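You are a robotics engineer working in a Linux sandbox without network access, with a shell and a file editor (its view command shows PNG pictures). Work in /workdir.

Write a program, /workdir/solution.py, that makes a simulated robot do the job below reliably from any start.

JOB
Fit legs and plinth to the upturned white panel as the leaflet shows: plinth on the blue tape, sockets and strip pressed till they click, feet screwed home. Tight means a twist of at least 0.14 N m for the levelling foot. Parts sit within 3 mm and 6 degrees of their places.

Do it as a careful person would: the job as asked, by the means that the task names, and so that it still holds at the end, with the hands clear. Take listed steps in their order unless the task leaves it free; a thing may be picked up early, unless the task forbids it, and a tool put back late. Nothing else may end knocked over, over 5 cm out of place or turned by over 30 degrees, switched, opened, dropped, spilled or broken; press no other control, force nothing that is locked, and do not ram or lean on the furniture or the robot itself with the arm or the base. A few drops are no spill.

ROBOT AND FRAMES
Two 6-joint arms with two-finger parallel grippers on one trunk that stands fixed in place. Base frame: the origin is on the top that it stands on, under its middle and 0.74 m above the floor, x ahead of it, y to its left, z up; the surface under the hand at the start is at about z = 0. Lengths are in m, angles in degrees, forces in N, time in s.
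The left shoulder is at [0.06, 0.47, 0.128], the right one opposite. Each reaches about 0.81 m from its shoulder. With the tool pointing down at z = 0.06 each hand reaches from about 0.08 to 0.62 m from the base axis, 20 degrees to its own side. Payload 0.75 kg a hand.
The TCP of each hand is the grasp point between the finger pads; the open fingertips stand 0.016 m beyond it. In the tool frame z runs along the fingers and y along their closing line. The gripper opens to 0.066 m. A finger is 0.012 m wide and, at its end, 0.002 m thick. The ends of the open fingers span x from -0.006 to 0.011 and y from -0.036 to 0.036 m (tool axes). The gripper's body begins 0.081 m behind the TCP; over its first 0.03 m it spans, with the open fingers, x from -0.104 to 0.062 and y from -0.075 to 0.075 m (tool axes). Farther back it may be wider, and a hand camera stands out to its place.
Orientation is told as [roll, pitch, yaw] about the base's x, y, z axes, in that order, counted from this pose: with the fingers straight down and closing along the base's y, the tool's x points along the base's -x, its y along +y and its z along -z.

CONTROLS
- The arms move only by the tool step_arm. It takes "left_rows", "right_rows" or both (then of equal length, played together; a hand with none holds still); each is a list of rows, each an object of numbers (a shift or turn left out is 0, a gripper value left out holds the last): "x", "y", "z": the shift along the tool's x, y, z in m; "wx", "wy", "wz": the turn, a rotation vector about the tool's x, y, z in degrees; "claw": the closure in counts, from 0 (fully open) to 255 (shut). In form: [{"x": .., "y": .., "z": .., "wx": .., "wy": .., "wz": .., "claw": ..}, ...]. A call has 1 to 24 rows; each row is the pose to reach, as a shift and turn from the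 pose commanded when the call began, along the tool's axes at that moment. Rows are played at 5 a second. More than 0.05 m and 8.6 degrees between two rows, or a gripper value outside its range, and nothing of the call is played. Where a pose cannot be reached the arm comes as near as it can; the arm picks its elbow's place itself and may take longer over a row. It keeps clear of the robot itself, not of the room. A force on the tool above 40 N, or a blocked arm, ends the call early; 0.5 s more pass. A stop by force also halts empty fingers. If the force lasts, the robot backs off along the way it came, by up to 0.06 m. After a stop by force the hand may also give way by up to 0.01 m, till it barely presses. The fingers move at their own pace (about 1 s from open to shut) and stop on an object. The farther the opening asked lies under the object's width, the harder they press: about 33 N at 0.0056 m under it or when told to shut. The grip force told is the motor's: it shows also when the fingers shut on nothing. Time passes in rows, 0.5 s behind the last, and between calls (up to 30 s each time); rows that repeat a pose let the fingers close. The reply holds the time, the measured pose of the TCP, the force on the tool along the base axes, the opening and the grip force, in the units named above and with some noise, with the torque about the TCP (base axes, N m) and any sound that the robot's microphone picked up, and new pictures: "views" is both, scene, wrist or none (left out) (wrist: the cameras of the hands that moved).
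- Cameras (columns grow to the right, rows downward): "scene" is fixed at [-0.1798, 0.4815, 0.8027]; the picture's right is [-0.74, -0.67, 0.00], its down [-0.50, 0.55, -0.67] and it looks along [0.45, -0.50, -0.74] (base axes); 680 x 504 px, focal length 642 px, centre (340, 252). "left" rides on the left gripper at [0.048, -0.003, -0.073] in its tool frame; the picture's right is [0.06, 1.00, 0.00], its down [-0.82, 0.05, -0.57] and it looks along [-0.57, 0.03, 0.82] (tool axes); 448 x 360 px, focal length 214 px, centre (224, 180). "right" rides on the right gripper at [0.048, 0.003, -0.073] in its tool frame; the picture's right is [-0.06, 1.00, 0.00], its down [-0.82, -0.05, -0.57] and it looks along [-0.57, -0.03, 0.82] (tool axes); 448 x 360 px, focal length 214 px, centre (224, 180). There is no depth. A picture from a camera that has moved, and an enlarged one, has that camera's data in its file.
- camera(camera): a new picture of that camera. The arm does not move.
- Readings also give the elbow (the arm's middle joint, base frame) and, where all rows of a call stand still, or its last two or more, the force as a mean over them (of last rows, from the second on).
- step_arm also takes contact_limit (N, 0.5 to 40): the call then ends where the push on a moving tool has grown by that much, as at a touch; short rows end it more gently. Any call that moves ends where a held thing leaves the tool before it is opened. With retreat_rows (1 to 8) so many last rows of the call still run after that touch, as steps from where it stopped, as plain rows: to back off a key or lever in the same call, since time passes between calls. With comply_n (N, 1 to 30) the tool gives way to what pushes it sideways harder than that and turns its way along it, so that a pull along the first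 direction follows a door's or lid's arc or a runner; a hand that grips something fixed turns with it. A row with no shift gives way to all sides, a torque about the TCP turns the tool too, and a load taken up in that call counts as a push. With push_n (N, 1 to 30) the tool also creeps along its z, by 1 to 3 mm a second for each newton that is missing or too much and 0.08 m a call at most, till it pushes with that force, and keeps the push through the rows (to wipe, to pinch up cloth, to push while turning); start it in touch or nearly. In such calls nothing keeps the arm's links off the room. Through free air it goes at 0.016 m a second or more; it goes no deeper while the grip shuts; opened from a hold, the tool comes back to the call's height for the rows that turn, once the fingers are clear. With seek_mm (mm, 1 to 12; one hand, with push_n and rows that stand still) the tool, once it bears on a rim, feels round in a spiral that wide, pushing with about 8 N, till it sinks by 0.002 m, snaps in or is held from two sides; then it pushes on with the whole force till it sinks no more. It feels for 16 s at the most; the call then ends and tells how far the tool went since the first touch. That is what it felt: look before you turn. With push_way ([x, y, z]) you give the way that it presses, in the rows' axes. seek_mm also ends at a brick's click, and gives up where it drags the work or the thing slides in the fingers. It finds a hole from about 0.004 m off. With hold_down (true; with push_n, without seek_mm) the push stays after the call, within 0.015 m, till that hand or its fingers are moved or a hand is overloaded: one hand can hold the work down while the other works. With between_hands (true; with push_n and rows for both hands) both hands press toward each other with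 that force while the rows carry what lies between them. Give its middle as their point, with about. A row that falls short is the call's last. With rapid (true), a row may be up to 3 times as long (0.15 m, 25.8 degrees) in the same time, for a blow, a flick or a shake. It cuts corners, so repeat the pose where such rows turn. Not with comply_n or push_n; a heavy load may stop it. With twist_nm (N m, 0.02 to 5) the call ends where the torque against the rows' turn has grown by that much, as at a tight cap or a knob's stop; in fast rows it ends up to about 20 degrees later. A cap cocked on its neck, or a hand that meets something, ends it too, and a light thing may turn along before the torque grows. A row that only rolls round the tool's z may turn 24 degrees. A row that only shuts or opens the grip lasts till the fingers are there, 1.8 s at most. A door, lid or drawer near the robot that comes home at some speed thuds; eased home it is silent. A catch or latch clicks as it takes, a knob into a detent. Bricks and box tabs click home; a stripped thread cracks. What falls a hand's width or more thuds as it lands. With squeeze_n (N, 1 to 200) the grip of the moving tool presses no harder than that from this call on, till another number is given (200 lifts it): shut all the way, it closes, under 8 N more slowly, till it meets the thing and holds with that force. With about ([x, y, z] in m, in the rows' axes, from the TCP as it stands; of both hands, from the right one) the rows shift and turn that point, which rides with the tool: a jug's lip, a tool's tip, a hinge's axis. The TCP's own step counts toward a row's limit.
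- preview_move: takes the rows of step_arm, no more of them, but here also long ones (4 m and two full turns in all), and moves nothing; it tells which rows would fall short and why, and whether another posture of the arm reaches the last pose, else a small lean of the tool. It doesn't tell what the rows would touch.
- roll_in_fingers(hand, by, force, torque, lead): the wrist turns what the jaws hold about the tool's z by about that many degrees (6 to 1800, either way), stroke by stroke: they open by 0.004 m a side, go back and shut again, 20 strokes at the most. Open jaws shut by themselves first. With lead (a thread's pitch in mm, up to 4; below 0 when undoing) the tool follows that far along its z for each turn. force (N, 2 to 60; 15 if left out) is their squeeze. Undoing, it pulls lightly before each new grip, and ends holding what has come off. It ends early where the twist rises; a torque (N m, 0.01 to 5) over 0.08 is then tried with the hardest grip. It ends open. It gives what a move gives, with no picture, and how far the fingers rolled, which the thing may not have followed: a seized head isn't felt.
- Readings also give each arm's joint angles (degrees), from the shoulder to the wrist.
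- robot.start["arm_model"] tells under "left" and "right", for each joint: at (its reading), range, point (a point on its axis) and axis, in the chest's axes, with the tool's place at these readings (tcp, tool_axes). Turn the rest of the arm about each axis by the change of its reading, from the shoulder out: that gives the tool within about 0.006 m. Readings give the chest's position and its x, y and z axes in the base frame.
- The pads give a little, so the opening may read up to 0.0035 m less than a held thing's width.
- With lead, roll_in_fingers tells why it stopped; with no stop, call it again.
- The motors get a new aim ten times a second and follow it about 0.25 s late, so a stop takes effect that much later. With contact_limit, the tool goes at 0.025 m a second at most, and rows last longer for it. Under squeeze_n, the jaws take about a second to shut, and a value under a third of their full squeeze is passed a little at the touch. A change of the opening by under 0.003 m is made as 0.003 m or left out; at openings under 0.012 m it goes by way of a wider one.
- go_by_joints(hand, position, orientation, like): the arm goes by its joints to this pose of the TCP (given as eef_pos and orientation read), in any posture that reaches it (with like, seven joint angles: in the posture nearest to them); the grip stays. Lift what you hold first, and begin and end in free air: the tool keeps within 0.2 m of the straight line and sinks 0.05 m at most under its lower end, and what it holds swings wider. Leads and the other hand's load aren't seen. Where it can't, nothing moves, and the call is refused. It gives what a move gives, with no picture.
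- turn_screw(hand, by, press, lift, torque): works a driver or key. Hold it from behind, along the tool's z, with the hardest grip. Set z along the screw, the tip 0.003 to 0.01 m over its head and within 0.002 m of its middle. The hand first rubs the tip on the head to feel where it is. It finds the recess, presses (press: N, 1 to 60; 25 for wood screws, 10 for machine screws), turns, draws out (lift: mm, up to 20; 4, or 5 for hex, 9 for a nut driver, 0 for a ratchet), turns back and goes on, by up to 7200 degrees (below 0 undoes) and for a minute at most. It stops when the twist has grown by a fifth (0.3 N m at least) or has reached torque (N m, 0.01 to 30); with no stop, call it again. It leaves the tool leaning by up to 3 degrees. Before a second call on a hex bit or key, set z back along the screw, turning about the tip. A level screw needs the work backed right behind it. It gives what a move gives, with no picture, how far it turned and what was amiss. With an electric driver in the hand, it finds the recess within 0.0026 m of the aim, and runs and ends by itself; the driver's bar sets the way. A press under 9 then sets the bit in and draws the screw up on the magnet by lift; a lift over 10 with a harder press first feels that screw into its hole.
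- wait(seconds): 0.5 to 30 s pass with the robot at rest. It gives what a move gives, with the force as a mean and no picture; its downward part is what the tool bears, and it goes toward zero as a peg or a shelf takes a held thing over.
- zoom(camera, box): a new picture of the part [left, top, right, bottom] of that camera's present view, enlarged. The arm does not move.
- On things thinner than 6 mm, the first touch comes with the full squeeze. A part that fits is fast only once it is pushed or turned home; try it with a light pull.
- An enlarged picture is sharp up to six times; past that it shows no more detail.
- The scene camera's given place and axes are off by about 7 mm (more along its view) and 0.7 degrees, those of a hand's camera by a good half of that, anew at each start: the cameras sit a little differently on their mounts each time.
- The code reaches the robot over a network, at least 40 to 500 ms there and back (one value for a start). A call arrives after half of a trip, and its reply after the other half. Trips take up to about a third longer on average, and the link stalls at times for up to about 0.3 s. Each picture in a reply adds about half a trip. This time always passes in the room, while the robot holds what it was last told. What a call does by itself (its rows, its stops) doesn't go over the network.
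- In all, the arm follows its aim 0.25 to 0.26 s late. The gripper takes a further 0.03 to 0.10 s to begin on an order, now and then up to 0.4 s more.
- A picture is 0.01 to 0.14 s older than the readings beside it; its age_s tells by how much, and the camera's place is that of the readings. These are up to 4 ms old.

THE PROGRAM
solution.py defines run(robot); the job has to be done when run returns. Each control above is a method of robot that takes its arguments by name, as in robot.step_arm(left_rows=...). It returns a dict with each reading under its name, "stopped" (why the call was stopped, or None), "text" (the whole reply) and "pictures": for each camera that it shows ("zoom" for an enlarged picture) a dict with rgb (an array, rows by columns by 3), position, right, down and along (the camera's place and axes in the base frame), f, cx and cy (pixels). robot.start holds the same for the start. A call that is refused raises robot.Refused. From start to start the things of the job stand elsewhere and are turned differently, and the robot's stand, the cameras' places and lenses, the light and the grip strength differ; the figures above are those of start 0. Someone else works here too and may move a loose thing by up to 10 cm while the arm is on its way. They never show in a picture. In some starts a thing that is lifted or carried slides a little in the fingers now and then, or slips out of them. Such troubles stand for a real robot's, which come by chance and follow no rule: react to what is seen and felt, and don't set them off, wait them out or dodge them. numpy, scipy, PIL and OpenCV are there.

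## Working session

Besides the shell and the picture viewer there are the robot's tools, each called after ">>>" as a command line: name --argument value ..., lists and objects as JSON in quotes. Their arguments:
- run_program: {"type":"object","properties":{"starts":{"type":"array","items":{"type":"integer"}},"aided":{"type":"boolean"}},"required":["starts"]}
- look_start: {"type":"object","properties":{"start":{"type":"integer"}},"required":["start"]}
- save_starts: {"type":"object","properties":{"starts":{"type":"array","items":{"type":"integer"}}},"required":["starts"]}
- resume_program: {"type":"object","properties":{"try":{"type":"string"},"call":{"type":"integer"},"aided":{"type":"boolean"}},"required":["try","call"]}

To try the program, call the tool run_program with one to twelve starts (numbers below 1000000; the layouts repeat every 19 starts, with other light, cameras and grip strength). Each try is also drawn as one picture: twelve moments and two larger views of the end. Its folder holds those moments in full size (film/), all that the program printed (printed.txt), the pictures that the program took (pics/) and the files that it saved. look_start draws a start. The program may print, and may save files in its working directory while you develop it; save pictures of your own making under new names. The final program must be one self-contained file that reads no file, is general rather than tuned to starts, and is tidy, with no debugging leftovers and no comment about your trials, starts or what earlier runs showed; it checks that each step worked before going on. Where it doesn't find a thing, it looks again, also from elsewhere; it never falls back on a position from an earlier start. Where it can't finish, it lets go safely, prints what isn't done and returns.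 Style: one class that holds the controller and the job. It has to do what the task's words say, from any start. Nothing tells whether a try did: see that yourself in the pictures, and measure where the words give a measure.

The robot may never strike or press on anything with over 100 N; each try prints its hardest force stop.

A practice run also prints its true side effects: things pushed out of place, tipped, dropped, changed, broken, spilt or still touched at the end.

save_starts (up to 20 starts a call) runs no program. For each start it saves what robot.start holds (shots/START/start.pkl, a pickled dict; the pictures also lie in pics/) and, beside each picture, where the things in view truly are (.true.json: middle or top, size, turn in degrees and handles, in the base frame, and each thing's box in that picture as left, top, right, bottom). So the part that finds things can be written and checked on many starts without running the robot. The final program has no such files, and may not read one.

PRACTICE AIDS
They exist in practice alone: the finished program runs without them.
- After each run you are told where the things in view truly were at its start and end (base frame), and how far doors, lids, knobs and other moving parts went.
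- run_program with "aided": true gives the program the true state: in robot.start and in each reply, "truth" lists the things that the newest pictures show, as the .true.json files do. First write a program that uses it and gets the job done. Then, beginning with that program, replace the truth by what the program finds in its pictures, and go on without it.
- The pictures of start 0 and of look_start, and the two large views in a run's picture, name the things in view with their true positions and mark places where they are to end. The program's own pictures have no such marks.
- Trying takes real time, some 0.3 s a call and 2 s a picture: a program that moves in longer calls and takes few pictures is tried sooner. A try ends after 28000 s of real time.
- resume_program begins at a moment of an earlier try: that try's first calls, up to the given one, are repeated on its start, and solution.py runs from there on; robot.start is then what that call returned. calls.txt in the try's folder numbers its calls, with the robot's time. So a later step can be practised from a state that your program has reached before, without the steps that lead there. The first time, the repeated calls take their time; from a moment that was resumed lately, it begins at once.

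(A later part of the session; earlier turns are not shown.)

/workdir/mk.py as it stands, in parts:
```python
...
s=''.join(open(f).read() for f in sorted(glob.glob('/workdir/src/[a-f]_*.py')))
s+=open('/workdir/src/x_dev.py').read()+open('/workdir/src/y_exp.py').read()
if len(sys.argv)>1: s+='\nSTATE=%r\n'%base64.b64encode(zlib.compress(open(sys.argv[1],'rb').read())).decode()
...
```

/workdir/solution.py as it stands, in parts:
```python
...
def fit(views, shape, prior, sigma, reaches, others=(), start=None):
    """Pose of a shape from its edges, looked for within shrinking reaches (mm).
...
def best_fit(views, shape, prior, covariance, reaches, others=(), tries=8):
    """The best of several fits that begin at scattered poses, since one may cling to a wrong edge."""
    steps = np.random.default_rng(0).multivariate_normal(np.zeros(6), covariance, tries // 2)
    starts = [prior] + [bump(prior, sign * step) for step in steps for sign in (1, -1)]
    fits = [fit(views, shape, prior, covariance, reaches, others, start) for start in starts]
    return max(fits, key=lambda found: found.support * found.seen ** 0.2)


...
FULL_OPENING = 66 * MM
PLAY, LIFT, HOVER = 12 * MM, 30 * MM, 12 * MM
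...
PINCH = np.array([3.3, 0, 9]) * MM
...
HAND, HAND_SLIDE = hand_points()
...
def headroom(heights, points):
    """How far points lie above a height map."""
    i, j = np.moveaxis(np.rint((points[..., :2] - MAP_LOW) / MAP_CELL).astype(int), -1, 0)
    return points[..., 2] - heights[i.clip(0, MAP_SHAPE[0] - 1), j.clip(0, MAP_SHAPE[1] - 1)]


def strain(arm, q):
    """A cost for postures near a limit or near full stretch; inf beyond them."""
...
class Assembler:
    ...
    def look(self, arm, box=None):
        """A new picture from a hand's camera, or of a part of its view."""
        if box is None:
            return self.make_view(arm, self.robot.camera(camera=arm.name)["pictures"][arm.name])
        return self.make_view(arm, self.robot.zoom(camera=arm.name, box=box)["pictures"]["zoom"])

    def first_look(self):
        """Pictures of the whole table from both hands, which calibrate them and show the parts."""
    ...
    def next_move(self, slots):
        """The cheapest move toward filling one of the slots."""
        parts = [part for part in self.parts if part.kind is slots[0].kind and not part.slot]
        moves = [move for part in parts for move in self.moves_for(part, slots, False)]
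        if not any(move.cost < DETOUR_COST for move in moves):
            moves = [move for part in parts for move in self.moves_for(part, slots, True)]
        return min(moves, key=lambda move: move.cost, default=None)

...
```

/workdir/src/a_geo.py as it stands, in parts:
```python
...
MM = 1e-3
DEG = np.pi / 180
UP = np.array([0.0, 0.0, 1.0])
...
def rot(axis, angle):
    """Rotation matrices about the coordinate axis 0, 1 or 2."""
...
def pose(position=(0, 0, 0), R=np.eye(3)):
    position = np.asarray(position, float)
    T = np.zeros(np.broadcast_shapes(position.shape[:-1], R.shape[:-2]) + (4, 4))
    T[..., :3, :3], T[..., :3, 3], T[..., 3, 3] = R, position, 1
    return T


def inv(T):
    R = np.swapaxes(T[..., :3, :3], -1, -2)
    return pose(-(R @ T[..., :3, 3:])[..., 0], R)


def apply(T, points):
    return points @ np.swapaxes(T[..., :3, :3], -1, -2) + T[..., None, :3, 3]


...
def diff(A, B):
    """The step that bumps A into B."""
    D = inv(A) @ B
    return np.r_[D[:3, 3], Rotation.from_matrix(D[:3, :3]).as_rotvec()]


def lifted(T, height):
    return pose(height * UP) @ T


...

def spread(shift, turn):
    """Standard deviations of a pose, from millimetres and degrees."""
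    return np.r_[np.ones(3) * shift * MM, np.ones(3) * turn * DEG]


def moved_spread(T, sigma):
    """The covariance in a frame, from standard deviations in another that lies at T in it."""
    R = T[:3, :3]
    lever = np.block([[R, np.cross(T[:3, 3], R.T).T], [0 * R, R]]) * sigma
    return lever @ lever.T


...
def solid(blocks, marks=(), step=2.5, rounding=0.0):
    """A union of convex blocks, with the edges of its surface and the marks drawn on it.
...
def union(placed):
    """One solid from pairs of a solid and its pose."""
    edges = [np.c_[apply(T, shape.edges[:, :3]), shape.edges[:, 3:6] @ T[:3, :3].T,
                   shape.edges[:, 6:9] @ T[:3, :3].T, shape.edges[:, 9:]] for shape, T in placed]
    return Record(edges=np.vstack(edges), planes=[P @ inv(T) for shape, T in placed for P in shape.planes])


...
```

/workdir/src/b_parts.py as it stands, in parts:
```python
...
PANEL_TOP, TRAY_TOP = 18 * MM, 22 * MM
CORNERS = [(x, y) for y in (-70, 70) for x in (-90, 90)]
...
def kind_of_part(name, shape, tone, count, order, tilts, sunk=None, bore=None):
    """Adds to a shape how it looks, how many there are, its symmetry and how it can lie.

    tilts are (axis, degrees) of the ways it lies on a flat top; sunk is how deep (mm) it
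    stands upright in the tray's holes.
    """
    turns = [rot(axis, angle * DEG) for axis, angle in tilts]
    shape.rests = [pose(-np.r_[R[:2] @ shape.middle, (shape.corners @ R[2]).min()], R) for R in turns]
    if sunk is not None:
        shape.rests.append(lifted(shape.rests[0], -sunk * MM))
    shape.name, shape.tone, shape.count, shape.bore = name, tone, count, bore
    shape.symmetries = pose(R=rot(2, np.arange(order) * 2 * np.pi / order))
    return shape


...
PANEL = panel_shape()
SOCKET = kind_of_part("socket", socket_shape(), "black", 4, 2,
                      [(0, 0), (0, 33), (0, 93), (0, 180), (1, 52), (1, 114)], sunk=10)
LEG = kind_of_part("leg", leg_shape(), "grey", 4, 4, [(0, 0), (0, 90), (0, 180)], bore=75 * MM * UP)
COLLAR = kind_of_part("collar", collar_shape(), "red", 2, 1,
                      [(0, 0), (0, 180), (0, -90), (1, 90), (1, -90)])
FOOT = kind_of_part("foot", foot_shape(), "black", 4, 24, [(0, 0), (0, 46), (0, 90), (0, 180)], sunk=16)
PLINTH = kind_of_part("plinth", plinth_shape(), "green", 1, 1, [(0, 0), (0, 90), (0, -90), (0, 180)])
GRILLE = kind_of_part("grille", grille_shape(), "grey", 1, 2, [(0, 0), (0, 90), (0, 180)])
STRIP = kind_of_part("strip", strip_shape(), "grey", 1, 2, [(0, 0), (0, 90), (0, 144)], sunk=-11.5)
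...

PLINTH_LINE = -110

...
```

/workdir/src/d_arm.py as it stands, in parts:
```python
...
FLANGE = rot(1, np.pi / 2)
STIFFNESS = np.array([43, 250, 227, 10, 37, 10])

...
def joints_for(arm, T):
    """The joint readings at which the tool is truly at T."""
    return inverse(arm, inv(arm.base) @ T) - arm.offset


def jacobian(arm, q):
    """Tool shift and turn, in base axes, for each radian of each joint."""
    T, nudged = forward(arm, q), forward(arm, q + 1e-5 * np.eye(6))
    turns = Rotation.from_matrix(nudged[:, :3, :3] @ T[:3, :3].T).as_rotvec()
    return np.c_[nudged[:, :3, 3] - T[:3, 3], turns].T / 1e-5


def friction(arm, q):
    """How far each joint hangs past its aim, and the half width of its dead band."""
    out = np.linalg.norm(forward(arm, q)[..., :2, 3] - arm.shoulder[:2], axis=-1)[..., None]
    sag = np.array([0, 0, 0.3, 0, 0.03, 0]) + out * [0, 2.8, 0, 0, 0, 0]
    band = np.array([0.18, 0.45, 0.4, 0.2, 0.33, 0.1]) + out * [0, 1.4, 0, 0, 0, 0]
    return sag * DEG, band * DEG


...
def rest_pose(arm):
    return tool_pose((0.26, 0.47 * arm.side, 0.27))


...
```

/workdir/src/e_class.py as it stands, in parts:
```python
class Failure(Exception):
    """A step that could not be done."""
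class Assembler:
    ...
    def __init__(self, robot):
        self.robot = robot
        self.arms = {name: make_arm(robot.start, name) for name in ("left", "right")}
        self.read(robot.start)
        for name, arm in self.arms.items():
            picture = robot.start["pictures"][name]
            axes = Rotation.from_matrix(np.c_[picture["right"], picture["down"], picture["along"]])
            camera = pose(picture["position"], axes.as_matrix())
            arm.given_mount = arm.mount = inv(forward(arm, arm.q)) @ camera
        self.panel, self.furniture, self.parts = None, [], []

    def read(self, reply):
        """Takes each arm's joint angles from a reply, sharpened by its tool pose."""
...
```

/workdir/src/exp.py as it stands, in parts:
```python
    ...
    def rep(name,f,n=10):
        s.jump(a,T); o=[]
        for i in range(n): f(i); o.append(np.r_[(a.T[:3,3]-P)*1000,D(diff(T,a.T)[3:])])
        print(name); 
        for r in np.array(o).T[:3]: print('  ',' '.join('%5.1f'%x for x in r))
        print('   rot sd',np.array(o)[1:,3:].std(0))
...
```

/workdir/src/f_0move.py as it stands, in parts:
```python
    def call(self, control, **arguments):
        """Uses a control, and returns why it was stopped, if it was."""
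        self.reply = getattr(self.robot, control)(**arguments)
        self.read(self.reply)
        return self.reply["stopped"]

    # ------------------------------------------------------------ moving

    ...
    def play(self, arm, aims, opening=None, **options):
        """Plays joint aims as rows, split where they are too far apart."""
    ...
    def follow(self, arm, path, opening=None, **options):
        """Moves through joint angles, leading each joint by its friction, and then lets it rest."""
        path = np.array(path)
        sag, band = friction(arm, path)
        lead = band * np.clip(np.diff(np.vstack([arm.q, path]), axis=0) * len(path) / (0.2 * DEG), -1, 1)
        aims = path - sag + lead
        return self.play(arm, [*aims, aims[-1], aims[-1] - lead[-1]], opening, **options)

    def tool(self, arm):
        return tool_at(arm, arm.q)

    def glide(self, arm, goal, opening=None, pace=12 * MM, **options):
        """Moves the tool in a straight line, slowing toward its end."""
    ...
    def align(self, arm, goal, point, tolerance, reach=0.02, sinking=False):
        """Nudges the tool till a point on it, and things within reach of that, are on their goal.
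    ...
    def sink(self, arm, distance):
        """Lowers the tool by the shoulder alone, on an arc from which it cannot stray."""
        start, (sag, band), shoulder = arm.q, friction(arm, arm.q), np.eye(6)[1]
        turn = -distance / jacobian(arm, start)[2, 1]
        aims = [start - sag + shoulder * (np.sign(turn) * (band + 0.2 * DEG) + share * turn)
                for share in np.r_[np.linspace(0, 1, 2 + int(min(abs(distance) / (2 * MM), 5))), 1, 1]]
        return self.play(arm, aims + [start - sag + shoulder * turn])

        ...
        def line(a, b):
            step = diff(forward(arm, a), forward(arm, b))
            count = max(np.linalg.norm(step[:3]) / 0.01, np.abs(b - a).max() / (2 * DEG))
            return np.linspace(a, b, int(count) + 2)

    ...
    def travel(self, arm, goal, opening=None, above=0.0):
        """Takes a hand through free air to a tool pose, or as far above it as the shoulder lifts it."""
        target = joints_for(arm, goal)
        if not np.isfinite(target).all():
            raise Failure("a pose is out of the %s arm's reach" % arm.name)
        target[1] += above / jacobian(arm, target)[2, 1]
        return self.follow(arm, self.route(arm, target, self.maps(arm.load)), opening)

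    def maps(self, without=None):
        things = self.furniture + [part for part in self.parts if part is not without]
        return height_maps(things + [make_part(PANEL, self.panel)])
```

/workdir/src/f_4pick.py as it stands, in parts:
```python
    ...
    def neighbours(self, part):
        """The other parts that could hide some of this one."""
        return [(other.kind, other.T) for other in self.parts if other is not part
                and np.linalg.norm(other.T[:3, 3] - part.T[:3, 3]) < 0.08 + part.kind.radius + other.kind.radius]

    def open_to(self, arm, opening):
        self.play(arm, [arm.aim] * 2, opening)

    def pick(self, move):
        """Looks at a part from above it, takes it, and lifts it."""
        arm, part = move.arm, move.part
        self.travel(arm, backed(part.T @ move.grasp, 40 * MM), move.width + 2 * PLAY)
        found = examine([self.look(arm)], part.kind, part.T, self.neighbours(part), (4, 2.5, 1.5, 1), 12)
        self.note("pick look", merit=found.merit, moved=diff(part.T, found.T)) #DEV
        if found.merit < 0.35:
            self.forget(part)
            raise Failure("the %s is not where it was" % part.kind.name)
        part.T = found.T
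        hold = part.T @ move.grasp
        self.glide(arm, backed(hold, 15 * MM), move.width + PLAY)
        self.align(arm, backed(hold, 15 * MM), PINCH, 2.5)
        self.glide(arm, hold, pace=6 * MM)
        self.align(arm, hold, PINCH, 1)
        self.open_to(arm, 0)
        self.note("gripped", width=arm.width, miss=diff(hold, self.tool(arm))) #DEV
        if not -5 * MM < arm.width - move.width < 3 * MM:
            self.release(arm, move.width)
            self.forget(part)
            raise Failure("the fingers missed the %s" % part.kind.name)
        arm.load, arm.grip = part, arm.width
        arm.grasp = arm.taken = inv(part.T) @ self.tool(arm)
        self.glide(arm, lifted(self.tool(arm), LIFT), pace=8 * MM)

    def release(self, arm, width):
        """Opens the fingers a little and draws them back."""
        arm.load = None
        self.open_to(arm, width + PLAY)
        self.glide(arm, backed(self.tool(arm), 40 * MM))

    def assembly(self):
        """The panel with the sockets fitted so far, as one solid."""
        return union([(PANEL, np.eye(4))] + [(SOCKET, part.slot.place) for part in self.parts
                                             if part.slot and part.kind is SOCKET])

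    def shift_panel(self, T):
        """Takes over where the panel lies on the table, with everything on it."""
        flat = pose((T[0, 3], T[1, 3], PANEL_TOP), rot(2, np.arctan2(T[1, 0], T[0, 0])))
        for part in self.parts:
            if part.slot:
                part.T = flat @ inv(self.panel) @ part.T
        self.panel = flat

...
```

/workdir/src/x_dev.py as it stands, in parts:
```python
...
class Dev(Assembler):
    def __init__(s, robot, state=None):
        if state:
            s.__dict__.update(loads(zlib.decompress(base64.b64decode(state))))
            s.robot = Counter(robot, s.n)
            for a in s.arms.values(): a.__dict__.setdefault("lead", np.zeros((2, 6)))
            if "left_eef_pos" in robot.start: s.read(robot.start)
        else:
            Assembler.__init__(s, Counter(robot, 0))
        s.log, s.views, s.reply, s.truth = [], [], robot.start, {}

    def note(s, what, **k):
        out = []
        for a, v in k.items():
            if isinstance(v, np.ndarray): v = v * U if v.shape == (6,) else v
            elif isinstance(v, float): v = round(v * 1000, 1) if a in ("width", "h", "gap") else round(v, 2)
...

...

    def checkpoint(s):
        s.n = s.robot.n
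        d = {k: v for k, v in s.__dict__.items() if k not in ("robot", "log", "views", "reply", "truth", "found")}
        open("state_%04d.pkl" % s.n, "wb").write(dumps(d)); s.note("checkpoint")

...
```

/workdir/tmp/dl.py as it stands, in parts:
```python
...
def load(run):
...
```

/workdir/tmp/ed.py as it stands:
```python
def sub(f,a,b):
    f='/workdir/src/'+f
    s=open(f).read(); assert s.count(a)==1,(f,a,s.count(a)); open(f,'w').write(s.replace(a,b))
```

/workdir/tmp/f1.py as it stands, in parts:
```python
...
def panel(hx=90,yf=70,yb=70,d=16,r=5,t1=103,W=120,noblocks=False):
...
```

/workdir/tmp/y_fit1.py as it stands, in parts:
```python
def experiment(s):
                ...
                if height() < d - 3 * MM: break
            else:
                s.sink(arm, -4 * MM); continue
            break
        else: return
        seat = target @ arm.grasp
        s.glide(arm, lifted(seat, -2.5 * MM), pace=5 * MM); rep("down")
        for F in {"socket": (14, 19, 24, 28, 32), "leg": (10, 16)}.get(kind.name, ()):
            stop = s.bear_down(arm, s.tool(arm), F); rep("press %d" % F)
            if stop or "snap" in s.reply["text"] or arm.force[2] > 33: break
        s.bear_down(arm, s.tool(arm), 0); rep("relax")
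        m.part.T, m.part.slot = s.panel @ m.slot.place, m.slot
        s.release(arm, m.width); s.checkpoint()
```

```bash
cd /workdir && export OMP_NUM_THREADS=1 OPENBLAS_NUM_THREADS=1 && rm -f src/f_3job.py src/dev0.py src/exp.py src/k0.py src/x_survey.py && python3 - <<'E'
exec(open('tmp/ed.py').read())
s=open('src/b_parts.py').read()
s=s[:s.index('PLINTH_LINE = ')]+'''
def make_slots(kind, places, depth, play, slack, hosts=(None,) * 4):
    """Where parts of a kind end on the panel.

    depth is how far (mm) they travel from the first touch, play how far off (mm) they may be
    then, slack how loosely they sit at the end, and a host the slot of the part that they go on.
    """
    return [Record(kind=kind, place=pose(np.array(place) * MM), depth=depth * MM, play=play * MM,
                   slack=np.diag(slack ** 2), host=host) for place, host in zip(places, hosts)]


SOCKETS = make_slots(SOCKET, [(x, y, 0) for x, y in CORNERS], 10, 1.5, spread(0.3, 0.3))
LEGS = make_slots(LEG, [(x, y, 8) for x, y in CORNERS], 20, 1.5, spread(0.3, 0.8))
COLLARS = make_slots(COLLAR, [(x, y, 28) for x, y in CORNERS[:2]], 55, 0.6, spread(0.5, 1), LEGS)
FEET = make_slots(FOOT, [(x, y, 83) for x, y in CORNERS], 16, 1.5, spread(0.7, 0.8), LEGS)
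PLINTHS = make_slots(PLINTH, [(0, -110, 0)], 46, 2, spread((0.7, 0.7, 0.3), (0.8, 0.1, 0.4)))
GRILLES = make_slots(GRILLE, [(0, -110, 42)], 46, 0.6, spread(0.8, 0.6), PLINTHS)
STRIPS = make_slots(STRIP, [(0, -110, 81)], 7, 0.6, spread(0.8, 0.4), PLINTHS)
STEPS = (SOCKETS, LEGS, COLLARS, FEET, PLINTHS, GRILLES, STRIPS)
'''
open('src/b_parts.py','w').write(s)
sub('a_geo.py','''def spread(shift, turn):''','''def upright(T):
    """T with only its turn about the vertical kept."""
    return pose(T[:3, 3], rot(2, np.arctan2(T[1, 0], T[0, 0])))


def spread(shift, turn):''')
sub('d_arm.py','STIFFNESS = np.array([43, 250, 227, 10, 37, 10])','STIFFNESS = np.array([43, 250, 227, 10, 37, 13])')
s=open('src/f_4pick.py').read()
s=s[:s.index('    def assembly(self)')]
s=s.replace('self.open_to(arm, 0)','self.open_to(arm, 0, squeeze_n=200)').replace('''    def open_to(self, arm, opening):
        self.play(arm, [arm.aim] * 2, opening)''','''    def open_to(self, arm, opening, **options):
        self.play(arm, [arm.aim] * 2, opening, **options)''')
s+='''    def held(self, arm):
        """Where the part in a hand is."""
        return self.tool(arm) @ inv(arm.grasp)

    def set_down(self, arm, target):
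        """Lays the held part on a free spot."""
        part = arm.load
        self.travel(arm, lifted(target, HOVER) @ arm.grasp)
        self.check_grasp(arm, self.look(arm))
        self.glide(arm, lifted(target, 4 * MM) @ arm.grasp, pace=6 * MM)
        self.align(arm, lifted(target, 4 * MM) @ arm.grasp, PINCH, 1.5)
        self.sink(arm, self.held(arm)[2, 3] - target[2, 3] + 2 * MM)
        part.T = pose((self.held(arm) - target)[:3, 3] * [1, 1, 0]) @ target
        self.release(arm, arm.grip)

    def check_grasp(self, arm, view):
        """Measures how the part sits in the fingers, which is as it was taken unless it has slid."""
        part, pivot = arm.load, arm.taken @ pose(PINCH)
        firm, slid = (best_fit([view], part.kind, view.tool @ inv(arm.taken), moved_spread(pivot, sigma), reaches)
                      for sigma, reaches in ((spread((1, 0.5, 0.7), (0.4, 0.25, 0.7)), (2, 1.2, 0.8)),
                                             (spread((3, 0.5, 3), (0.7, 5, 1)), (4, 3, 2, 1.2, 0.8))))
        self.note("grasp", firm=firm.support, n=firm.seen, d=diff(arm.taken, inv(firm.T) @ view.tool), slid=slid.support, e=diff(arm.taken, inv(slid.T) @ view.tool)) #DEV
        part.T = slid.T if slid.support > firm.support + 0.12 else firm.T
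        arm.grasp = inv(part.T) @ view.tool
        if part.T is slid.T:
            arm.taken = arm.grasp
        view.items = [(part.kind, part.T)] #DEV
'''
open('src/f_4pick.py','w').write(s)
E
cat > src/f_5fit.py <<'E'

    # ------------------------------------------------------------ fitting

    def filling(self, slot):
        """The part that sits in a slot, if any."""
        return next((part for part in self.parts if part.slot is slot), None)

    def assembly(self):
        """The panel with the sockets fitted so far, as one solid."""
        return union([(PANEL, np.eye(4))] + [(SOCKET, slot.place) for slot in SOCKETS if self.filling(slot)])

    def shift_panel(self, T):
        """Takes over where the panel lies on the table, with everything on it."""
        flat = lifted(upright(T), PANEL_TOP - T[2, 3])
        for part in self.parts:
            if part.slot:
                part.T = flat @ inv(self.panel) @ part.T
        self.panel = flat

    def check_panel(self, view, sigma, reaches):
        """Measures where the panel has slid to."""
        others = [(part.kind, part.T) for part in self.parts if part.slot not in SOCKETS]
        found = fit([view], self.assembly(), self.panel, sigma, reaches, others)
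        self.note("panel", support=found.support, n=found.seen, off=diff(self.panel, found.T)) #DEV
        view.items = getattr(view, "items", []) + [(self.assembly(), found.T)] #DEV
        if found.seen > 40 and found.support < 0.3:
            raise Failure("the panel is not where it was")
        self.shift_panel(found.T)

    def sight(self, move, sigma, reaches):
        """Measures the held part, the panel and the host in one picture; returns where the part is to end."""
        view, slot = self.look(move.arm), move.slot
        self.check_grasp(move.arm, view)
        self.check_panel(view, sigma, reaches)
        base = self.panel
        if slot.host:
            host = self.filling(slot.host)
            found = best_fit([view], host.kind, host.T, slot.host.slack, (2, 1.2, 0.8), self.neighbours(host), 4)
            if found.support > 0.4:
                host.T = found.T
            base = host.T @ inv(slot.host.place)
            view.items.append((host.kind, found.T)) #DEV
            self.note("host", support=found.support, n=found.seen, off=diff(self.panel @ lifted(slot.place, slot.depth), base @ lifted(slot.place, slot.depth))) #DEV
        return lifted(upright(base @ lifted(slot.place, slot.depth)), -slot.depth) @ move.turn

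    def height(self, arm, target):
        """How far the held part is above where it is to end."""
        return self.held(arm)[2, 3] - target[2, 3]

    def enter(self, move, target):
        """Starts the held part into its place; if it meets a rim, looks again and tries beside it."""
        arm, slot = move.arm, move.slot
        self.glide(arm, lifted(target, slot.depth + 5 * MM) @ arm.grasp, pace=8 * MM)
        for shift in TRIALS:
            target = self.sight(move, spread(0.7, 0.15), (2, 1.5, 1))
            mouth = lifted(target, slot.depth) @ pose(1.4 * slot.play * np.r_[shift, 0])
            self.align(arm, mouth @ arm.grasp, inv(arm.grasp)[:3, 3], 0.2 + 0.25 * slot.play / MM,
                       slot.kind.lever, True)
            self.rep("hover", arm, target) #DEV
            for depth in (4 * MM, 7 * MM):
                self.sink(arm, self.height(arm, mouth) + depth)
                self.rep("sunk", arm, target) #DEV
                if self.height(arm, mouth) < -3 * MM:
                    return lifted(mouth, -slot.depth)
            self.sink(arm, -5 * MM)
        raise Failure("the %s does not go in" % slot.kind.name)

    def hang(self, move, target):
        """Lowers the plinth outside the collars, leans it on their tongues, and starts its runners on them."""
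        arm = move.arm

        def at(along, inward, height):
            return target @ pose(np.array([along, inward, height]) * MM) @ arm.grasp

        self.glide(arm, at(0, -3, 54), pace=8 * MM)
        for along, _ in TRIALS[::2]:
            target = self.sight(move, spread(0.7, 0.15), (2, 1.5, 1))
            self.align(arm, at(2 * along, -3, 54), PINCH, 0.8, PLINTH.lever)
            for inward, height in ((-3, 32), (1.5, 31), (1.5, 10)):
                self.glide(arm, at(2 * along, inward, height), pace=4 * MM)
                self.rep("hang", arm, target) #DEV
            if self.height(arm, target) < 16 * MM:
                return target
            for inward, height in ((-3, 32), (-3, 54)):
                self.glide(arm, at(0, inward, height), pace=6 * MM)
        raise Failure("the plinth does not go on the collars")

    def bear_down(self, arm, force):
        """Holds the tool where it is, and adds the joint deflections that push straight down."""
        aim = arm.q - friction(arm, arm.q)[0] - force * jacobian(arm, arm.q)[2] / STIFFNESS
        return self.play(arm, np.linspace(arm.aim, aim, 4)[1:])

    def click(self, arm):
        """Presses ever harder till a click is heard; returns whether one was."""
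        for force in range(12, 37, 4):
            stop = self.bear_down(arm, force)
            self.rep("press %d" % force, arm, arm.load.T) #DEV
            if self.clicked or stop or arm.force[2] > 34:
                break
        self.bear_down(arm, 0)
        return self.clicked

    def stroke_range(self, arm, target):
        """The angles about a foot's axis through which the hand is free to turn."""
        angles = np.arange(-144, 145, 8) * DEG
        tools = target @ pose(R=rot(2, -angles)) @ arm.grasp
        q, upper = joints_for(arm, tools), apply(tools, (HAND + HAND_SLIDE * FULL_OPENING)[HAND[:, 2] < -20 * MM])
        free = (np.isfinite(strain(arm, q)) & (np.abs(q[:, 5] - arm.q[5] - angles) < 1)
                & (headroom(self.maps(arm.load)[2], upper).min(1) > 0))
        low = angles[(angles < 0) & ~free].max(initial=-152 * DEG) + 8 * DEG
        high = angles[(angles > 0) & ~free].min(initial=152 * DEG) - 8 * DEG
        low = max(low, min(-72 * DEG, high - 144 * DEG))
        return low, min(high, low + 144 * DEG)

    def tighten(self, arm):
        """Winds the wrist up against a hard grip; returns whether the foot holds that twist."""
        self.open_to(arm, 0, squeeze_n=200)
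        for _ in range(5):
            self.play(arm, [np.r_[arm.aim[:5], arm.q[5] + 1.25 * TWIST / STIFFNESS[5]]] * 2)
            self.note("tighten", lag=float((arm.aim - arm.q)[5] / DEG), M=self.reply[arm.name + "_torque"][2]) #DEV
            if (arm.aim - arm.q)[5] * STIFFNESS[5] > TWIST:
                return True
        return False

    def screw(self, arm, target):
        """Turns a foot home stroke by stroke, in a grip so light that it slips once the foot is seated."""
        low, high = self.stroke_range(arm, target)
        angle, turned, height = 0.0, 0.0, min(self.height(arm, target), THREAD)
        arm.load = None

        def swing(first, last, drop, **options):
            shares = np.linspace(0, 1, int(abs(last - first) / (8 * DEG)) + 2)[1:]
            turns = pose(np.outer(height - drop * shares, UP), rot(2, -first - (last - first) * shares))
            self.follow(arm, joints_for(arm, target @ turns @ arm.grasp), **options)

        while high - low > 20 * DEG and turned < 2.5 * THREAD / PITCH * 2 * np.pi:
            drop = min(PITCH * (high - angle) / (2 * np.pi), height)
            self.open_to(arm, 0, squeeze_n=12)
            if abs(arm.width - arm.grip) > 4 * MM:
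                break
            swing(angle, high, drop)
            turned, height = turned + high - angle, height - drop
            self.rep("turned %d lag %.2f" % (turned / DEG, (arm.aim - arm.q)[5] / DEG), arm, target) #DEV
            if (arm.aim - arm.q)[5] * STIFFNESS[5] > 0.4 * TWIST and self.tighten(arm):
                return True
            self.open_to(arm, arm.grip + PLAY)
            swing(high, low, 0)
            angle = low
        return False

    def install(self, move):
        """Fits the held part to its slot, lets go, and looks whether it sits there."""
        arm, part, slot = move.arm, move.part, move.slot
        self.travel(arm, lifted(move.target, slot.depth + HOVER) @ arm.grasp, above=0.05)
        target = self.sight(move, spread((3, 3, 0.5), (0.1, 0.1, 1)), (6, 4, 2.5, 1.5, 1))
        self.clicked = False
        target = self.hang(move, target) if part.kind is PLINTH else self.enter(move, target)
        if part.kind is FOOT:
            done = self.screw(arm, target)
        else:
            self.glide(arm, lifted(target, -2 * MM) @ arm.grasp, pace=5 * MM)
            self.rep("down", arm, target) #DEV
            part.T = target #DEV
            done = self.click(arm) if part.kind in (SOCKET, STRIP) else self.height(arm, target) < 2.5 * MM
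        self.release(arm, arm.grip)
        part.T, part.slot = target @ inv(move.turn), slot
        view = self.look(arm)
        self.check_panel(view, spread((2, 2, 0.5), (0.1, 0.1, 0.7)), (4, 2.5, 1.5, 1))
        found = best_fit([view], part.kind, part.T, 4 * slot.slack, (3, 2, 1.2, 0.8), self.neighbours(part), 4)
        view.items.append((part.kind, found.T)) #DEV
        self.note("sits", done=done, support=found.support, n=found.seen, off=diff(self.panel @ slot.place, found.T)) #DEV
        if not done:
            raise Failure("the %s is not home" % part.kind.name)
        part.T = found.T
E
cat > src/f_6job.py <<'E'

    # ------------------------------------------------------------ the job

    def park(self, arm):
        if np.linalg.norm(diff(self.tool(arm), rest_pose(arm))[:3]) > 0.03:
            self.travel(arm, rest_pose(arm))

    def advance(self, slots):
        """Makes one move toward filling the slots."""
        move = self.next_move(slots)
        if move is None:
            raise Failure("no %s can be reached" % slots[0].kind.name)
        self.note("MOVE " + move.part.kind.name, cost=float(move.cost), arm=move.arm.name, at=move.part.T[:3, 3] * 1000, to=move.target[:3, 3] * 1000, stop=move.slot is None) #DEV
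        for arm in self.arms.values():
            if arm is not move.arm:
                self.park(arm)
        self.pick(move)
        if move.slot:
            self.install(move)
        else:
            self.set_down(move.arm, move.target)
        self.checkpoint() #DEV
E
python3 - <<'E'
exec(open('/workdir/tmp/ed.py').read())
sub('b_parts.py','''STEPS = (SOCKETS''','''THREAD, PITCH, TWIST = 9 * MM, 3 * MM, 0.3
TRIALS = [(0, 0), (0, 0), (0, 1), (0, -1), (1, 0), (-1, 0), (1, 1), (-1, -1), (-1, 1), (1, -1), (0, 2), (0, -2)]
STEPS = (SOCKETS''')
sub('b_parts.py','''    shape.symmetries =''','''    shape.lever = 0.002 if order > 4 else 0.7 * shape.corners[:, 0].max()
    shape.symmetries =''')
sub('f_0move.py','''        self.read(self.reply)
''','''        self.read(self.reply)
        self.clicked |= any(sound in line for line in self.reply["text"].splitlines()
                            if line.startswith("heard") for sound in ("snap", "click"))
''')
sub('e_class.py','self.parts = None, [], []','self.parts, self.clicked = None, [], [], False')
sub('f_5fit.py','if part.slot not in SOCKETS]','if not (part.slot and part.kind is SOCKET)]')
sub('f_5fit.py','if part.kind in (SOCKET, STRIP) else','if part.kind is SOCKET or part.kind is STRIP else')
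sub('x_dev.py','''    def checkpoint(s):''','''    def rep(s, w, arm, target):
        s.note(w, at=diff(target, s.held(arm)), F=arm.force, width=arm.width)

    def checkpoint(s):''')
sub('x_dev.py','''            for a in s.arms.values(): a.__dict__.setdefault("lead", np.zeros((2, 6)))
''','''            s.__dict__.setdefault("clicked", False)
''')
E
cat > src/y_exp.py <<'E'


def experiment(s):
    if s.panel is None:
        s.first_look(); s.note("parts", n=len(s.parts), p=" ".join("%s %.2f" % (p.kind.name, p.merit) for p in s.parts)); s.checkpoint()
    for step in STEPS:
        for tries in range(10):
            slots = [x for x in step if not s.filling(x)]
            if not slots: break
            s.advance(slots)
E
python3 mk.py; python3 -c "
import solution"
```

```text
(no output)
```

>>> run_program --starts '[1,4,18]' --aided true

```text
start 1: the program ran to its end; ended at 1154 s after 575 calls; force stops 0; side effects: none; picture: runs/021_start1/film.png
truly, at the start (base frame, m): slim unit floor panel middle [0.309, -0.052, 0.009], turned -177.0 degrees; square leg middle [0.303, 0.183, 0.06], turned -91.0 degrees; square leg middle [0.302, -0.243, 0.06], turned -92.0 degrees; square leg middle [0.304, 0.267, 0.06], turned -91.0 degrees; square leg middle [0.298, -0.327, 0.06], turned -92.0 degrees; red plinth collar middle [0.445, -0.249, 0.031], turned -92.0 degrees; red plinth collar middle [0.442, -0.333, 0.031], turned -92.0 degrees; notched green plinth middle [0.329, -0.418, 0.066], turned -2.0 degrees; vent grille middle [0.448, 0.223, 0.045], turned -91.0 degrees; leg socket middle [0.192, 0.126, 0.018], turned 155.0 degrees; levelling foot middle [0.375, 0.129, 0.014], turned 160.0 degrees; leg socket middle [0.167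, -0.244, 0.018], turned -110.0 degrees; levelling foot middle [0.372, -0.246, 0.021], turned -92.0 degrees; leg socket middle [0.234, 0.268, 0.031], turned -91.0 degrees; levelling foot middle [0.374, 0.266, 0.021], turned -91.0 degrees; leg socket middle [0.228, -0.324, 0.031], turned -92.0 degrees
truly, at the end (base frame, m): slim unit floor panel middle [0.314, -0.062, 0.009], turned 177.0 degrees; square leg middle [0.221, -0.127, 0.064], turned -4.0 degrees; square leg middle [0.407, 0.004, 0.064], turned 178.0 degrees; square leg middle [0.4, -0.136, 0.064], turned -92.0 degrees; red plinth collar middle [0.407, 0.011, 0.055], turned 178.0 degrees; notched green plinth middle [0.329, -0.418, 0.066], turned -2.0 degrees; vent grille middle [0.448, 0.223, 0.045], turned -91.0 degrees; leg socket middle [0.407, 0.004, 0.027], turned -2.0 degrees; levelling foot middle [0.407, 0.004, 0.1], turned 162.0 degrees; leg socket middle [0.4, -0.136, 0.027], turned 178.0 degrees; levelling foot middle [0.4, -0.136, 0.1], turned -82.0 degrees; levelling foot middle [0.227, 0.013, 0.1], turned -123.0 degrees; leg socket middle [0.22, -0.127, 0.027], turned 177.0 degrees; levelling foot middle [0.221, -0.127, 0.1], turned -91.0 degrees; plinth sealing strip middle [0.34, 0.361, 0.041], turned -1.0 degrees; leaflet middle [0.623, -0.053, 0.133], turned -90.0 degrees
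Traceback (most recent call last):
  File "solution.py", line 1566, in run
    experiment(s)
    ~~~~~~~~~~^^^
  File "solution.py", line 1579, in experiment
    s.advance(slots)
    ~~~~~~~~~^^^^^^^
  File "solution.py", line 1480, in advance
    self.install(move)
    ~~~~~~~~~~~~^^^^^^
  File "solution.py", line 1446, in install
    done = self.screw(arm, target)
  File "solution.py", line 1434, in screw
    swing(high, low, 0)
    ~~~~~^^^^^^^^^^^^^^
  File "solution.py", line 1421, in swing
    self.follow(arm, joints_for(arm, target @ turns @ arm.grasp), **options)
    ~~~~~~~~~~~^^^^^^^^^^^^^^^^^^^^^^^^^^^^^^^^^^^^^^^^^^^^^^^^^^^^^^^^^^^^^
  File "solution.py", line 904, in follow
    return self.play(arm, [*aims, aims[-1], aims[-1] - lead[-1]], opening, **options)
           ~~~~~~~~~^^^^^^^^^^^^^^^^^^^^^^^^^^^^^^^^^^^^^^^^^^^^^^^^^^^^^^^^^^^^^^^^^
  File "solution.py", line 887, in play
    stop = self.call("step_arm", **{arm.name + "_rows": rows}, **options)
  File "solution.py", line 1533, in call
    stop = Assembler.call(s, control, **k); r = s.reply
  File "solution.py", line 856, in call
    self.reply = getattr(self.robot, control)(**arguments)
                 ~~~~~~~~~~~~~~~~~~~~~~~~~~~~^^^^^^^^^^^^^
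  File "solution.py", line 1509, in f
    return getattr(s._r, name)(**k)
           ~~~~~~~~~~~~~~~~~~~^^^^^
Refused: row 6 steps farther than a row can; nothing moved

start 4: the program ran to its end; ended at 1038 s after 482 calls; force stops 0; side effects: none; picture: runs/021_start4/film.png
truly, at the start (base frame, m): slim unit floor panel middle [0.352, -0.047, 0.009], turned -90.0 degrees; square leg middle [0.312, 0.174, 0.06], turned -83.0 degrees; square leg middle [0.313, -0.239, 0.06], turned -90.0 degrees; square leg middle [0.301, 0.257, 0.06], turned -83.0 degrees; square leg middle [0.313, -0.323, 0.06], turned -90.0 degrees; red plinth collar middle [0.457, -0.239, 0.031], turned -90.0 degrees; red plinth collar middle [0.456, -0.323, 0.031], turned -90.0 degrees; notched green plinth middle [0.348, -0.413, 0.066], turned 0.0 degrees; vent grille middle [0.45, 0.233, 0.045], turned -83.0 degrees; leg socket middle [0.242, 0.165, 0.031], turned -83.0 degrees; levelling foot middle [0.381, 0.182, 0.021], turned -83.0 degrees; levelling foot middle [0.383, -0.239, 0.021], turned -90.0 degrees; leg socket middle [0.232, 0.248, 0.031], turned -83.0 degrees; levelling foot middle [0.371, 0.266, 0.021], turned -83.0 degrees; leg socket middle [0.174, -0.264, 0.019], turned 11.0 degrees; levelling foot middle [0.383, -0.323, 0.021], turned -90.0 degrees
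truly, at the end (base frame, m): slim unit floor panel middle [0.35, -0.041, 0.009], turned -93.0 degrees; square leg middle [0.284, 0.052, 0.064], turned -93.0 degrees; square leg middle [0.277, -0.127, 0.064], turned -93.0 degrees; square leg middle [0.424, 0.046, 0.064], turned -92.0 degrees; square leg middle [0.416, -0.134, 0.064], turned -5.0 degrees; red plinth collar middle [0.27, -0.127, 0.055], turned -93.0 degrees; red plinth collar middle [0.278, 0.052, 0.055], turned -93.0 degrees; notched green plinth middle [0.348, -0.413, 0.066], turned 0.0 degrees; vent grille middle [0.45, 0.233, 0.045], turned -83.0 degrees; leg socket middle [0.285, 0.052, 0.027], turned -92.0 degrees; levelling foot middle [0.284, 0.052, 0.1], turned -119.0 degrees; leg socket middle [0.276, -0.127, 0.027], turned -93.0 degrees; levelling foot middle [0.416, -0.134, 0.101], turned -71.0 degrees; leg socket middle [0.424, 0.046, 0.027], turned -92.0 degrees; levelling foot middle [0.371, 0.266, 0.021], turned -83.0 degrees; leg socket middle [0.416, -0.134, 0.027], turned -94.0 degrees
Traceback (most recent call last):
  File "solution.py", line 1566, in run
    experiment(s)
    ~~~~~~~~~~^^^
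  File "solution.py", line 1579, in experiment
    s.advance(slots)
    ~~~~~~~~~^^^^^^^
  File "solution.py", line 1480, in advance
    self.install(move)
    ~~~~~~~~~~~~^^^^^^
  File "solution.py", line 1455, in install
    self.check_panel(view, spread((2, 2, 0.5), (0.1, 0.1, 0.7)), (4, 2.5, 1.5, 1))
    ~~~~~~~~~~~~~~~~^^^^^^^^^^^^^^^^^^^^^^^^^^^^^^^^^^^^^^^^^^^^^^^^^^^^^^^^^^^^^^
  File "solution.py", line 1314, in check_panel
    raise Failure("the panel is not where it was")
<run_path>.Failure: the panel is not where it was

start 18: the program ran to its end; ended at 425 s after 253 calls; force stops 0; side effects: none; picture: runs/021_start18/film.png
truly, at the start (base frame, m): slim unit floor panel middle [0.348, -0.021, 0.009], turned -90.0 degrees; square leg middle [0.315, 0.172, 0.06], turned -90.0 degrees; square leg middle [0.315, -0.232, 0.06], turned -90.0 degrees; square leg middle [0.315, 0.256, 0.06], turned -90.0 degrees; square leg middle [0.315, -0.316, 0.06], turned -90.0 degrees; red plinth collar middle [0.458, -0.232, 0.031], turned -90.0 degrees; red plinth collar middle [0.458, -0.316, 0.031], turned -90.0 degrees; notched green plinth middle [0.35, -0.406, 0.066], turned 0.0 degrees; vent grille middle [0.46, 0.214, 0.045], turned -90.0 degrees; leg socket middle [0.245, 0.172, 0.031], turned -90.0 degrees; levelling foot middle [0.385, 0.172, 0.021], turned -90.0 degrees; leg socket middle [0.173, -0.269, 0.018], turned 124.0 degrees; levelling foot middle [0.385, -0.232, 0.021], turned -90.0 degrees; leg socket middle [0.245, 0.256, 0.031], turned -90.0 degrees; levelling foot middle [0.385, 0.256, 0.021], turned -90.0 degrees; leg socket middle [0.167, -0.327, 0.019], turned -137.0 degrees
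truly, at the end (base frame, m): slim unit floor panel middle [0.345, -0.019, 0.009], turned -90.0 degrees; square leg middle [0.275, 0.071, 0.064], turned -90.0 degrees; square leg middle [0.274, -0.109, 0.064], turned -90.0 degrees; square leg middle [0.415, 0.071, 0.064], turned 180.0 degrees; square leg middle [0.415, -0.109, 0.064], turned 0.0 degrees; red plinth collar middle [0.446, -0.259, 0.031], turned -97.0 degrees; red plinth collar middle [0.458, -0.316, 0.031], turned -90.0 degrees; notched green plinth middle [0.35, -0.406, 0.066], turned 0.0 degrees; vent grille middle [0.46, 0.214, 0.045], turned -90.0 degrees; leg socket middle [0.275, 0.071, 0.027], turned -89.0 degrees; levelling foot middle [0.385, 0.172, 0.021], turned -90.0 degrees; leg socket middle [0.275, -0.109, 0.027], turned 90.0 degrees; levelling foot middle [0.385, -0.232, 0.021], turned -90.0 degrees; leg socket middle [0.415, 0.071, 0.027], turned -91.0 degrees; levelling foot middle [0.385, 0.256, 0.021], turned -90.0 degrees; leg socket middle [0.415, -0.109, 0.027], turned 89.0 degrees
Traceback (most recent call last):
  File "solution.py", line 1566, in run
    experiment(s)
    ~~~~~~~~~~^^^
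  File "solution.py", line 1579, in experiment
    s.advance(slots)
    ~~~~~~~~~^^^^^^^
  File "solution.py", line 1478, in advance
    self.pick(move)
    ~~~~~~~~~^^^^^^
  File "solution.py", line 1238, in pick
    raise Failure("the %s is not where it was" % part.kind.name)
<run_path>.Failure: the collar is not where it was
```

```bash
cd /workdir && grep -v checkpoint runs/021_start4/notes.txt | cut -c1-170 | tail -48; grep -c "" runs/021_*/notes.txt; grep -E "sits" runs/021_start{1,4,18}/notes.txt | cut -d: -f2 | cut -c1-120
```

```text
[369 734s] turned 216 lag 0.16 at=[ -1.4  -0.6   7.4  -0.1   0.2 -72. ] F=[-2.1  2.4 -0.5] width=40.7
[373 748s] turned 360 lag 0.25 at=[ -0.2  -1.    5.1  -0.1   0.3 -71.8] F=[ 0.3 -2.2  0.1] width=40.7
[377 761s] turned 504 lag 0.19 at=[ -0.9  -0.8   5.1  -0.2   0.1 -71.9] F=[ 1.3 -4.4  0.9] width=40.3
[381 775s] turned 648 lag -0.12 at=[ -0.5  -1.    2.6  -0.4   0.1 -72. ] F=[ 1.6 -5.1  2.7] width=40.3
[385 789s] turned 792 lag 0.27 at=[ -0.9  -1.3   3.8  -0.2  -0.2 -71.8] F=[-0.4 -1.5  2.5] width=40.0
[389 802s] turned 936 lag 0.10 at=[ -0.6  -1.5   2.   -0.1   0.1 -72.1] F=[-0.1 -1.9  0.9] width=40.1
[393 816s] turned 1080 lag 0.68 at=[ -0.3  -0.7  -0.1  -0.2   0.1 -71.3] F=[ 0.6 -2.4 -0.7] width=40.1
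[395 818s] tighten lag=1.01 M=0.25
[396 819s] tighten lag=1.3 M=0.24
[397 820s] tighten lag=1.15 M=0.22
[398 822s] tighten lag=1.25 M=0.23
[399 823s] tighten lag=1.11 M=0.27
[403 837s] turned 1224 lag 1.17 at=[ -0.6  -1.5   1.6  -0.   -0.  -71. ] F=[-2.2  1.9 -1.2] width=39.8
[405 839s] tighten lag=1.45 M=0.29
[408 843s] panel support=0.83 n=145 off=[ 0.4 -0.   0.2 -0.   0.  -0. ]
[408 843s] sits done=True support=0.66 n=126 off=[0.  0.2 0.4 0.  0.  0. ]
[408 843s] MOVE foot cost=0.86 arm=right at=[ 379.6 -327.8   22.4] to=[ 273.9 -142.2  101. ] stop=False
[412 855s] pick look merit=0.78 moved=[-0.2  0.2 -0.4 -0.   0.  -0.9]
[415 861s] gripped width=39.4 miss=[ 0.6  0.5 -1.2 -0.1  0.  -0. ]
[418 866s] grasp firm=0.64 n=92 d=[ 1.1 -0.1  0.3 -0.  -0.   0. ] slid=0.66 e=[ 1.5 -0.1  0.3  0.  -1.1  0. ]
[418 866s] panel support=0.81 n=304 off=[-0.2 -0.5  0.3 -0.  -0.  -0.1]
[418 866s] host support=0.7 n=74 off=[ 0.5  0.6 -0.2 -0.4  0.3 -0.2]
[420 870s] grasp firm=0.61 n=92 d=[ 1.1 -0.1  0.1  0.  -0.   0. ] slid=0.63 e=[ 0.  -0.   0.   0.1  3.4  0.1]
[420 870s] panel support=0.85 n=191 off=[ 0.2  0.2  0.3  0.  -0.  -0. ]
[420 870s] host support=0.0 n=0 off=[ 0.5  0.6 -0.2 -0.4  0.3 -0.2]
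[421 872s] align miss=0.38 nudges=1
[421 872s] hover at=[ 0.4  0.1 17.6  0.1 -0.2 -0.1] F=[-0.1  0.3 -0.6] width=39.4
[422 874s] sunk at=[ 0.1 -0.6 11.5 -0.9  0.4 -0.2] F=[-1.3 -3.2 -3.6] width=39.4
[424 879s] turned 72 lag 0.15 at=[  1.5   0.4   9.   -0.1  -0.1 -71.9] F=[ 0.1  1.6 -0.7] width=39.8
[428 892s] turned 216 lag 0.19 at=[ -0.2   1.    7.3   0.    0.2 -71.8] F=[0.5 1.9 0. ] width=40.0
[432 905s] turned 360 lag 0.45 at=[  0.6   0.6   5.8  -0.1   0.  -71.6] F=[1.5 3.6 1.7] width=40.0
[436 919s] turned 504 lag 0.14 at=[ -0.2   1.5   4.6  -0.1  -0.  -71.7] F=[1.1 3.7 0.2] width=39.8
[440 933s] turned 648 lag 0.38 at=[  0.9   1.1   3.6  -0.   -0.1 -71.5] F=[2.9 6.3 2.9] width=39.8
[444 946s] turned 792 lag 0.35 at=[  0.3   0.9   3.2   0.1  -0.  -71.6] F=[-0.3  0.7  0.5] width=39.8
[448 959s] turned 936 lag 0.10 at=[ -0.2   1.6   2.5   0.2  -0.  -71.7] F=[-0.6  0.1  0.5] width=39.2
[452 972s] turned 1080 lag 0.86 at=[  0.5   1.3   0.5   0.1  -0.  -71.1] F=[ 0.   1.1 -0.4] width=40.0
[454 974s] tighten lag=0.78 M=0.2
[455 976s] tighten lag=1.05 M=0.19
[456 977s] tighten lag=0.91 M=0.14
[457 978s] tighten lag=0.97 M=0.24
[458 979s] tighten lag=0.97 M=0.2
[462 990s] step_arm stop=stopped in row 8 (right hand): the held thing left the tool; the commanded pose is now the measured one text=['stopped in row 8 (right hand): the
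[463 991s] turned 1224 lag 0.07 at=[-0.8 -3.6  2.3 -0.3  0.2 17.7] F=[-0.2 -2.4  1.7] width=21.4
[468 1005s] step_arm stop=stopped in row 6 (right hand): the held thing left the tool; the commanded pose is now the measured one text=['stopped in row 6 (right hand): th
[469 1006s] turned 1368 lag 0.10 at=[ 1.8 -3.5  1.3 -0.5 -0.3 34.5] F=[ 0.6 -0.7  0.3] width=7.2
[474 1020s] step_arm stop=stopped in row 6 (right hand): the held thing left the tool; the commanded pose is now the measured one text=['stopped in row 6 (right hand): th
[475 1021s] turned 1512 lag 0.03 at=[ 0.6 -2.6  2.6 -0.2 -0.3 29.9] F=[-1.  -2.6  0.1] width=0.0
[482 1037s] panel support=0.28 n=139 off=[ 0.3 -0.6 -0.  -0.  -0.  -0.1]
runs/021_start1/notes.txt:294
runs/021_start18/notes.txt:136
runs/021_start4/notes.txt:256
[105 144s] sits done=True support=0.93 n=192 off=[-0.  -0.  -0.2 -0.1  0.   0. ]
[134 198s] sits done=True support=0.88 n=192 off=[-0.  -0.   0.   0.1 -0.  -0.2]
[156 236s] sits done=True support=0.57 n=207 off=[-0.  -0.  -0.1  0.1  0.1 -0. ]
[184 286s] sits done=True support=0.85 n=215 off=[ 0.  -0.1 -0.1  0.2  0.   0.7]
[201 318s] sits done=True support=0.9 n=74 off=[-0.1  0.   0.   0.6 -0.3  0.2]
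[218 351s] sits done=True support=0.93 n=62 off=[-0.  -0.  -0.1 -0.4 -0.3 -0. ]
[238 385s] sits done=True support=0.89 n=71 off=[ 0.  -0.1  0.   0.4 -0.1  0.3]
[260 423s] sits done=True support=0.95 n=101 off=[-0.2 -0.1  0.1 -0.1 -0.   0.6]
[283 472s] sits done=True support=0.83 n=39 off=[-1.  -0.9  0.5  0.8 -0.6  0.3]
[302 508s] sits done=True support=0.95 n=89 off=[-0.6 -0.7  0.   1.6 -0.1  0.9]
[359 654s] sits done=True support=0.67 n=130 off=[ 0.1 -0.3  0.   0.1 -0.1  0.8]
[422 806s] sits done=True support=0.69 n=124 off=[-0.2 -0.1 -0.2  0.  -0.1  0.2]
[477 937s] sits done=True support=0.7 n=123 off=[ 0.3 -0.   0.1 -0.2 -0.2  0.2]
[102 157s] sits done=True support=0.86 n=191 off=[-0.  -0.   0.2  0.   0.   0.2]
[125 199s] sits done=True support=0.8 n=215 off=[ 0.   0.  -0.  -0.  -0.1 -0.1]
[146 238s] sits done=True support=0.82 n=191 off=[ 0.   0.   0.1  0.  -0.   0.2]
[179 308s] sits done=True support=0.61 n=215 off=[ 0.1  0.3  0.2 -0.1 -0.1 -0.5]
[199 344s] sits done=True support=0.9 n=55 off=[ 0.1  0.  -0.1 -0.2  0.1 -0.2]
[218 383s] sits done=True support=0.93 n=68 off=[-0.   0.  -0.1 -0.2  0.2 -0.1]
[236 421s] sits done=True support=0.9 n=56 off=[ 0.  -0.  -0.1  0.1 -0.   0. ]
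[258 463s] sits done=True support=0.93 n=98 off=[-0.1 -0.   0.  -0.1 -0.1  0.6]
[279 510s] sits done=True support=0.97 n=45 off=[ 0.7  1.1  0.2  0.3  0.1 -0.2]
[299 553s] sits done=True support=0.91 n=74 off=[ 0.3  0.4 -0.2  0.2  0.4  0.1]
[347 684s] sits done=True support=0.66 n=117 off=[-0.2  0.   0.2 -0.2 -0.1  0. ]
[408 843s] sits done=True support=0.66 n=126 off=[0.  0.2 0.4 0.  0.  0. ]
[102 144s] sits done=True support=0.81 n=215 off=[-0.   0.1 -0.1  0.1 -0.   0.4]
[126 182s] sits done=True support=0.8 n=203 off=[-0.  -0.  -0.2 -0.   0.  -0.2]
[144 215s] sits done=True support=0.81 n=184 off=[ 0.  -0.   0.  -0.  -0.1  0.4]
[179 280s] sits done=True support=0.81 n=215 off=[-0.   0.  -0.1  0.  -0.  -0.4]
[197 314s] sits done=True support=0.89 n=73 off=[-0.   0.   0.   0.1  0.2 -0.1]
[214 348s] sits done=True support=0.84 n=60 off=[-0.  -0.  -0.2  0.2 -0.5  0. ]
[232 384s] sits done=True support=0.91 n=74 off=[-0.1 -0.1  0.   0.2 -0.2  0.1]
[251 420s] sits done=True support=0.89 n=63 off=[-0.  -0.  -0.1 -0.3 -0.3 -0.2]
```

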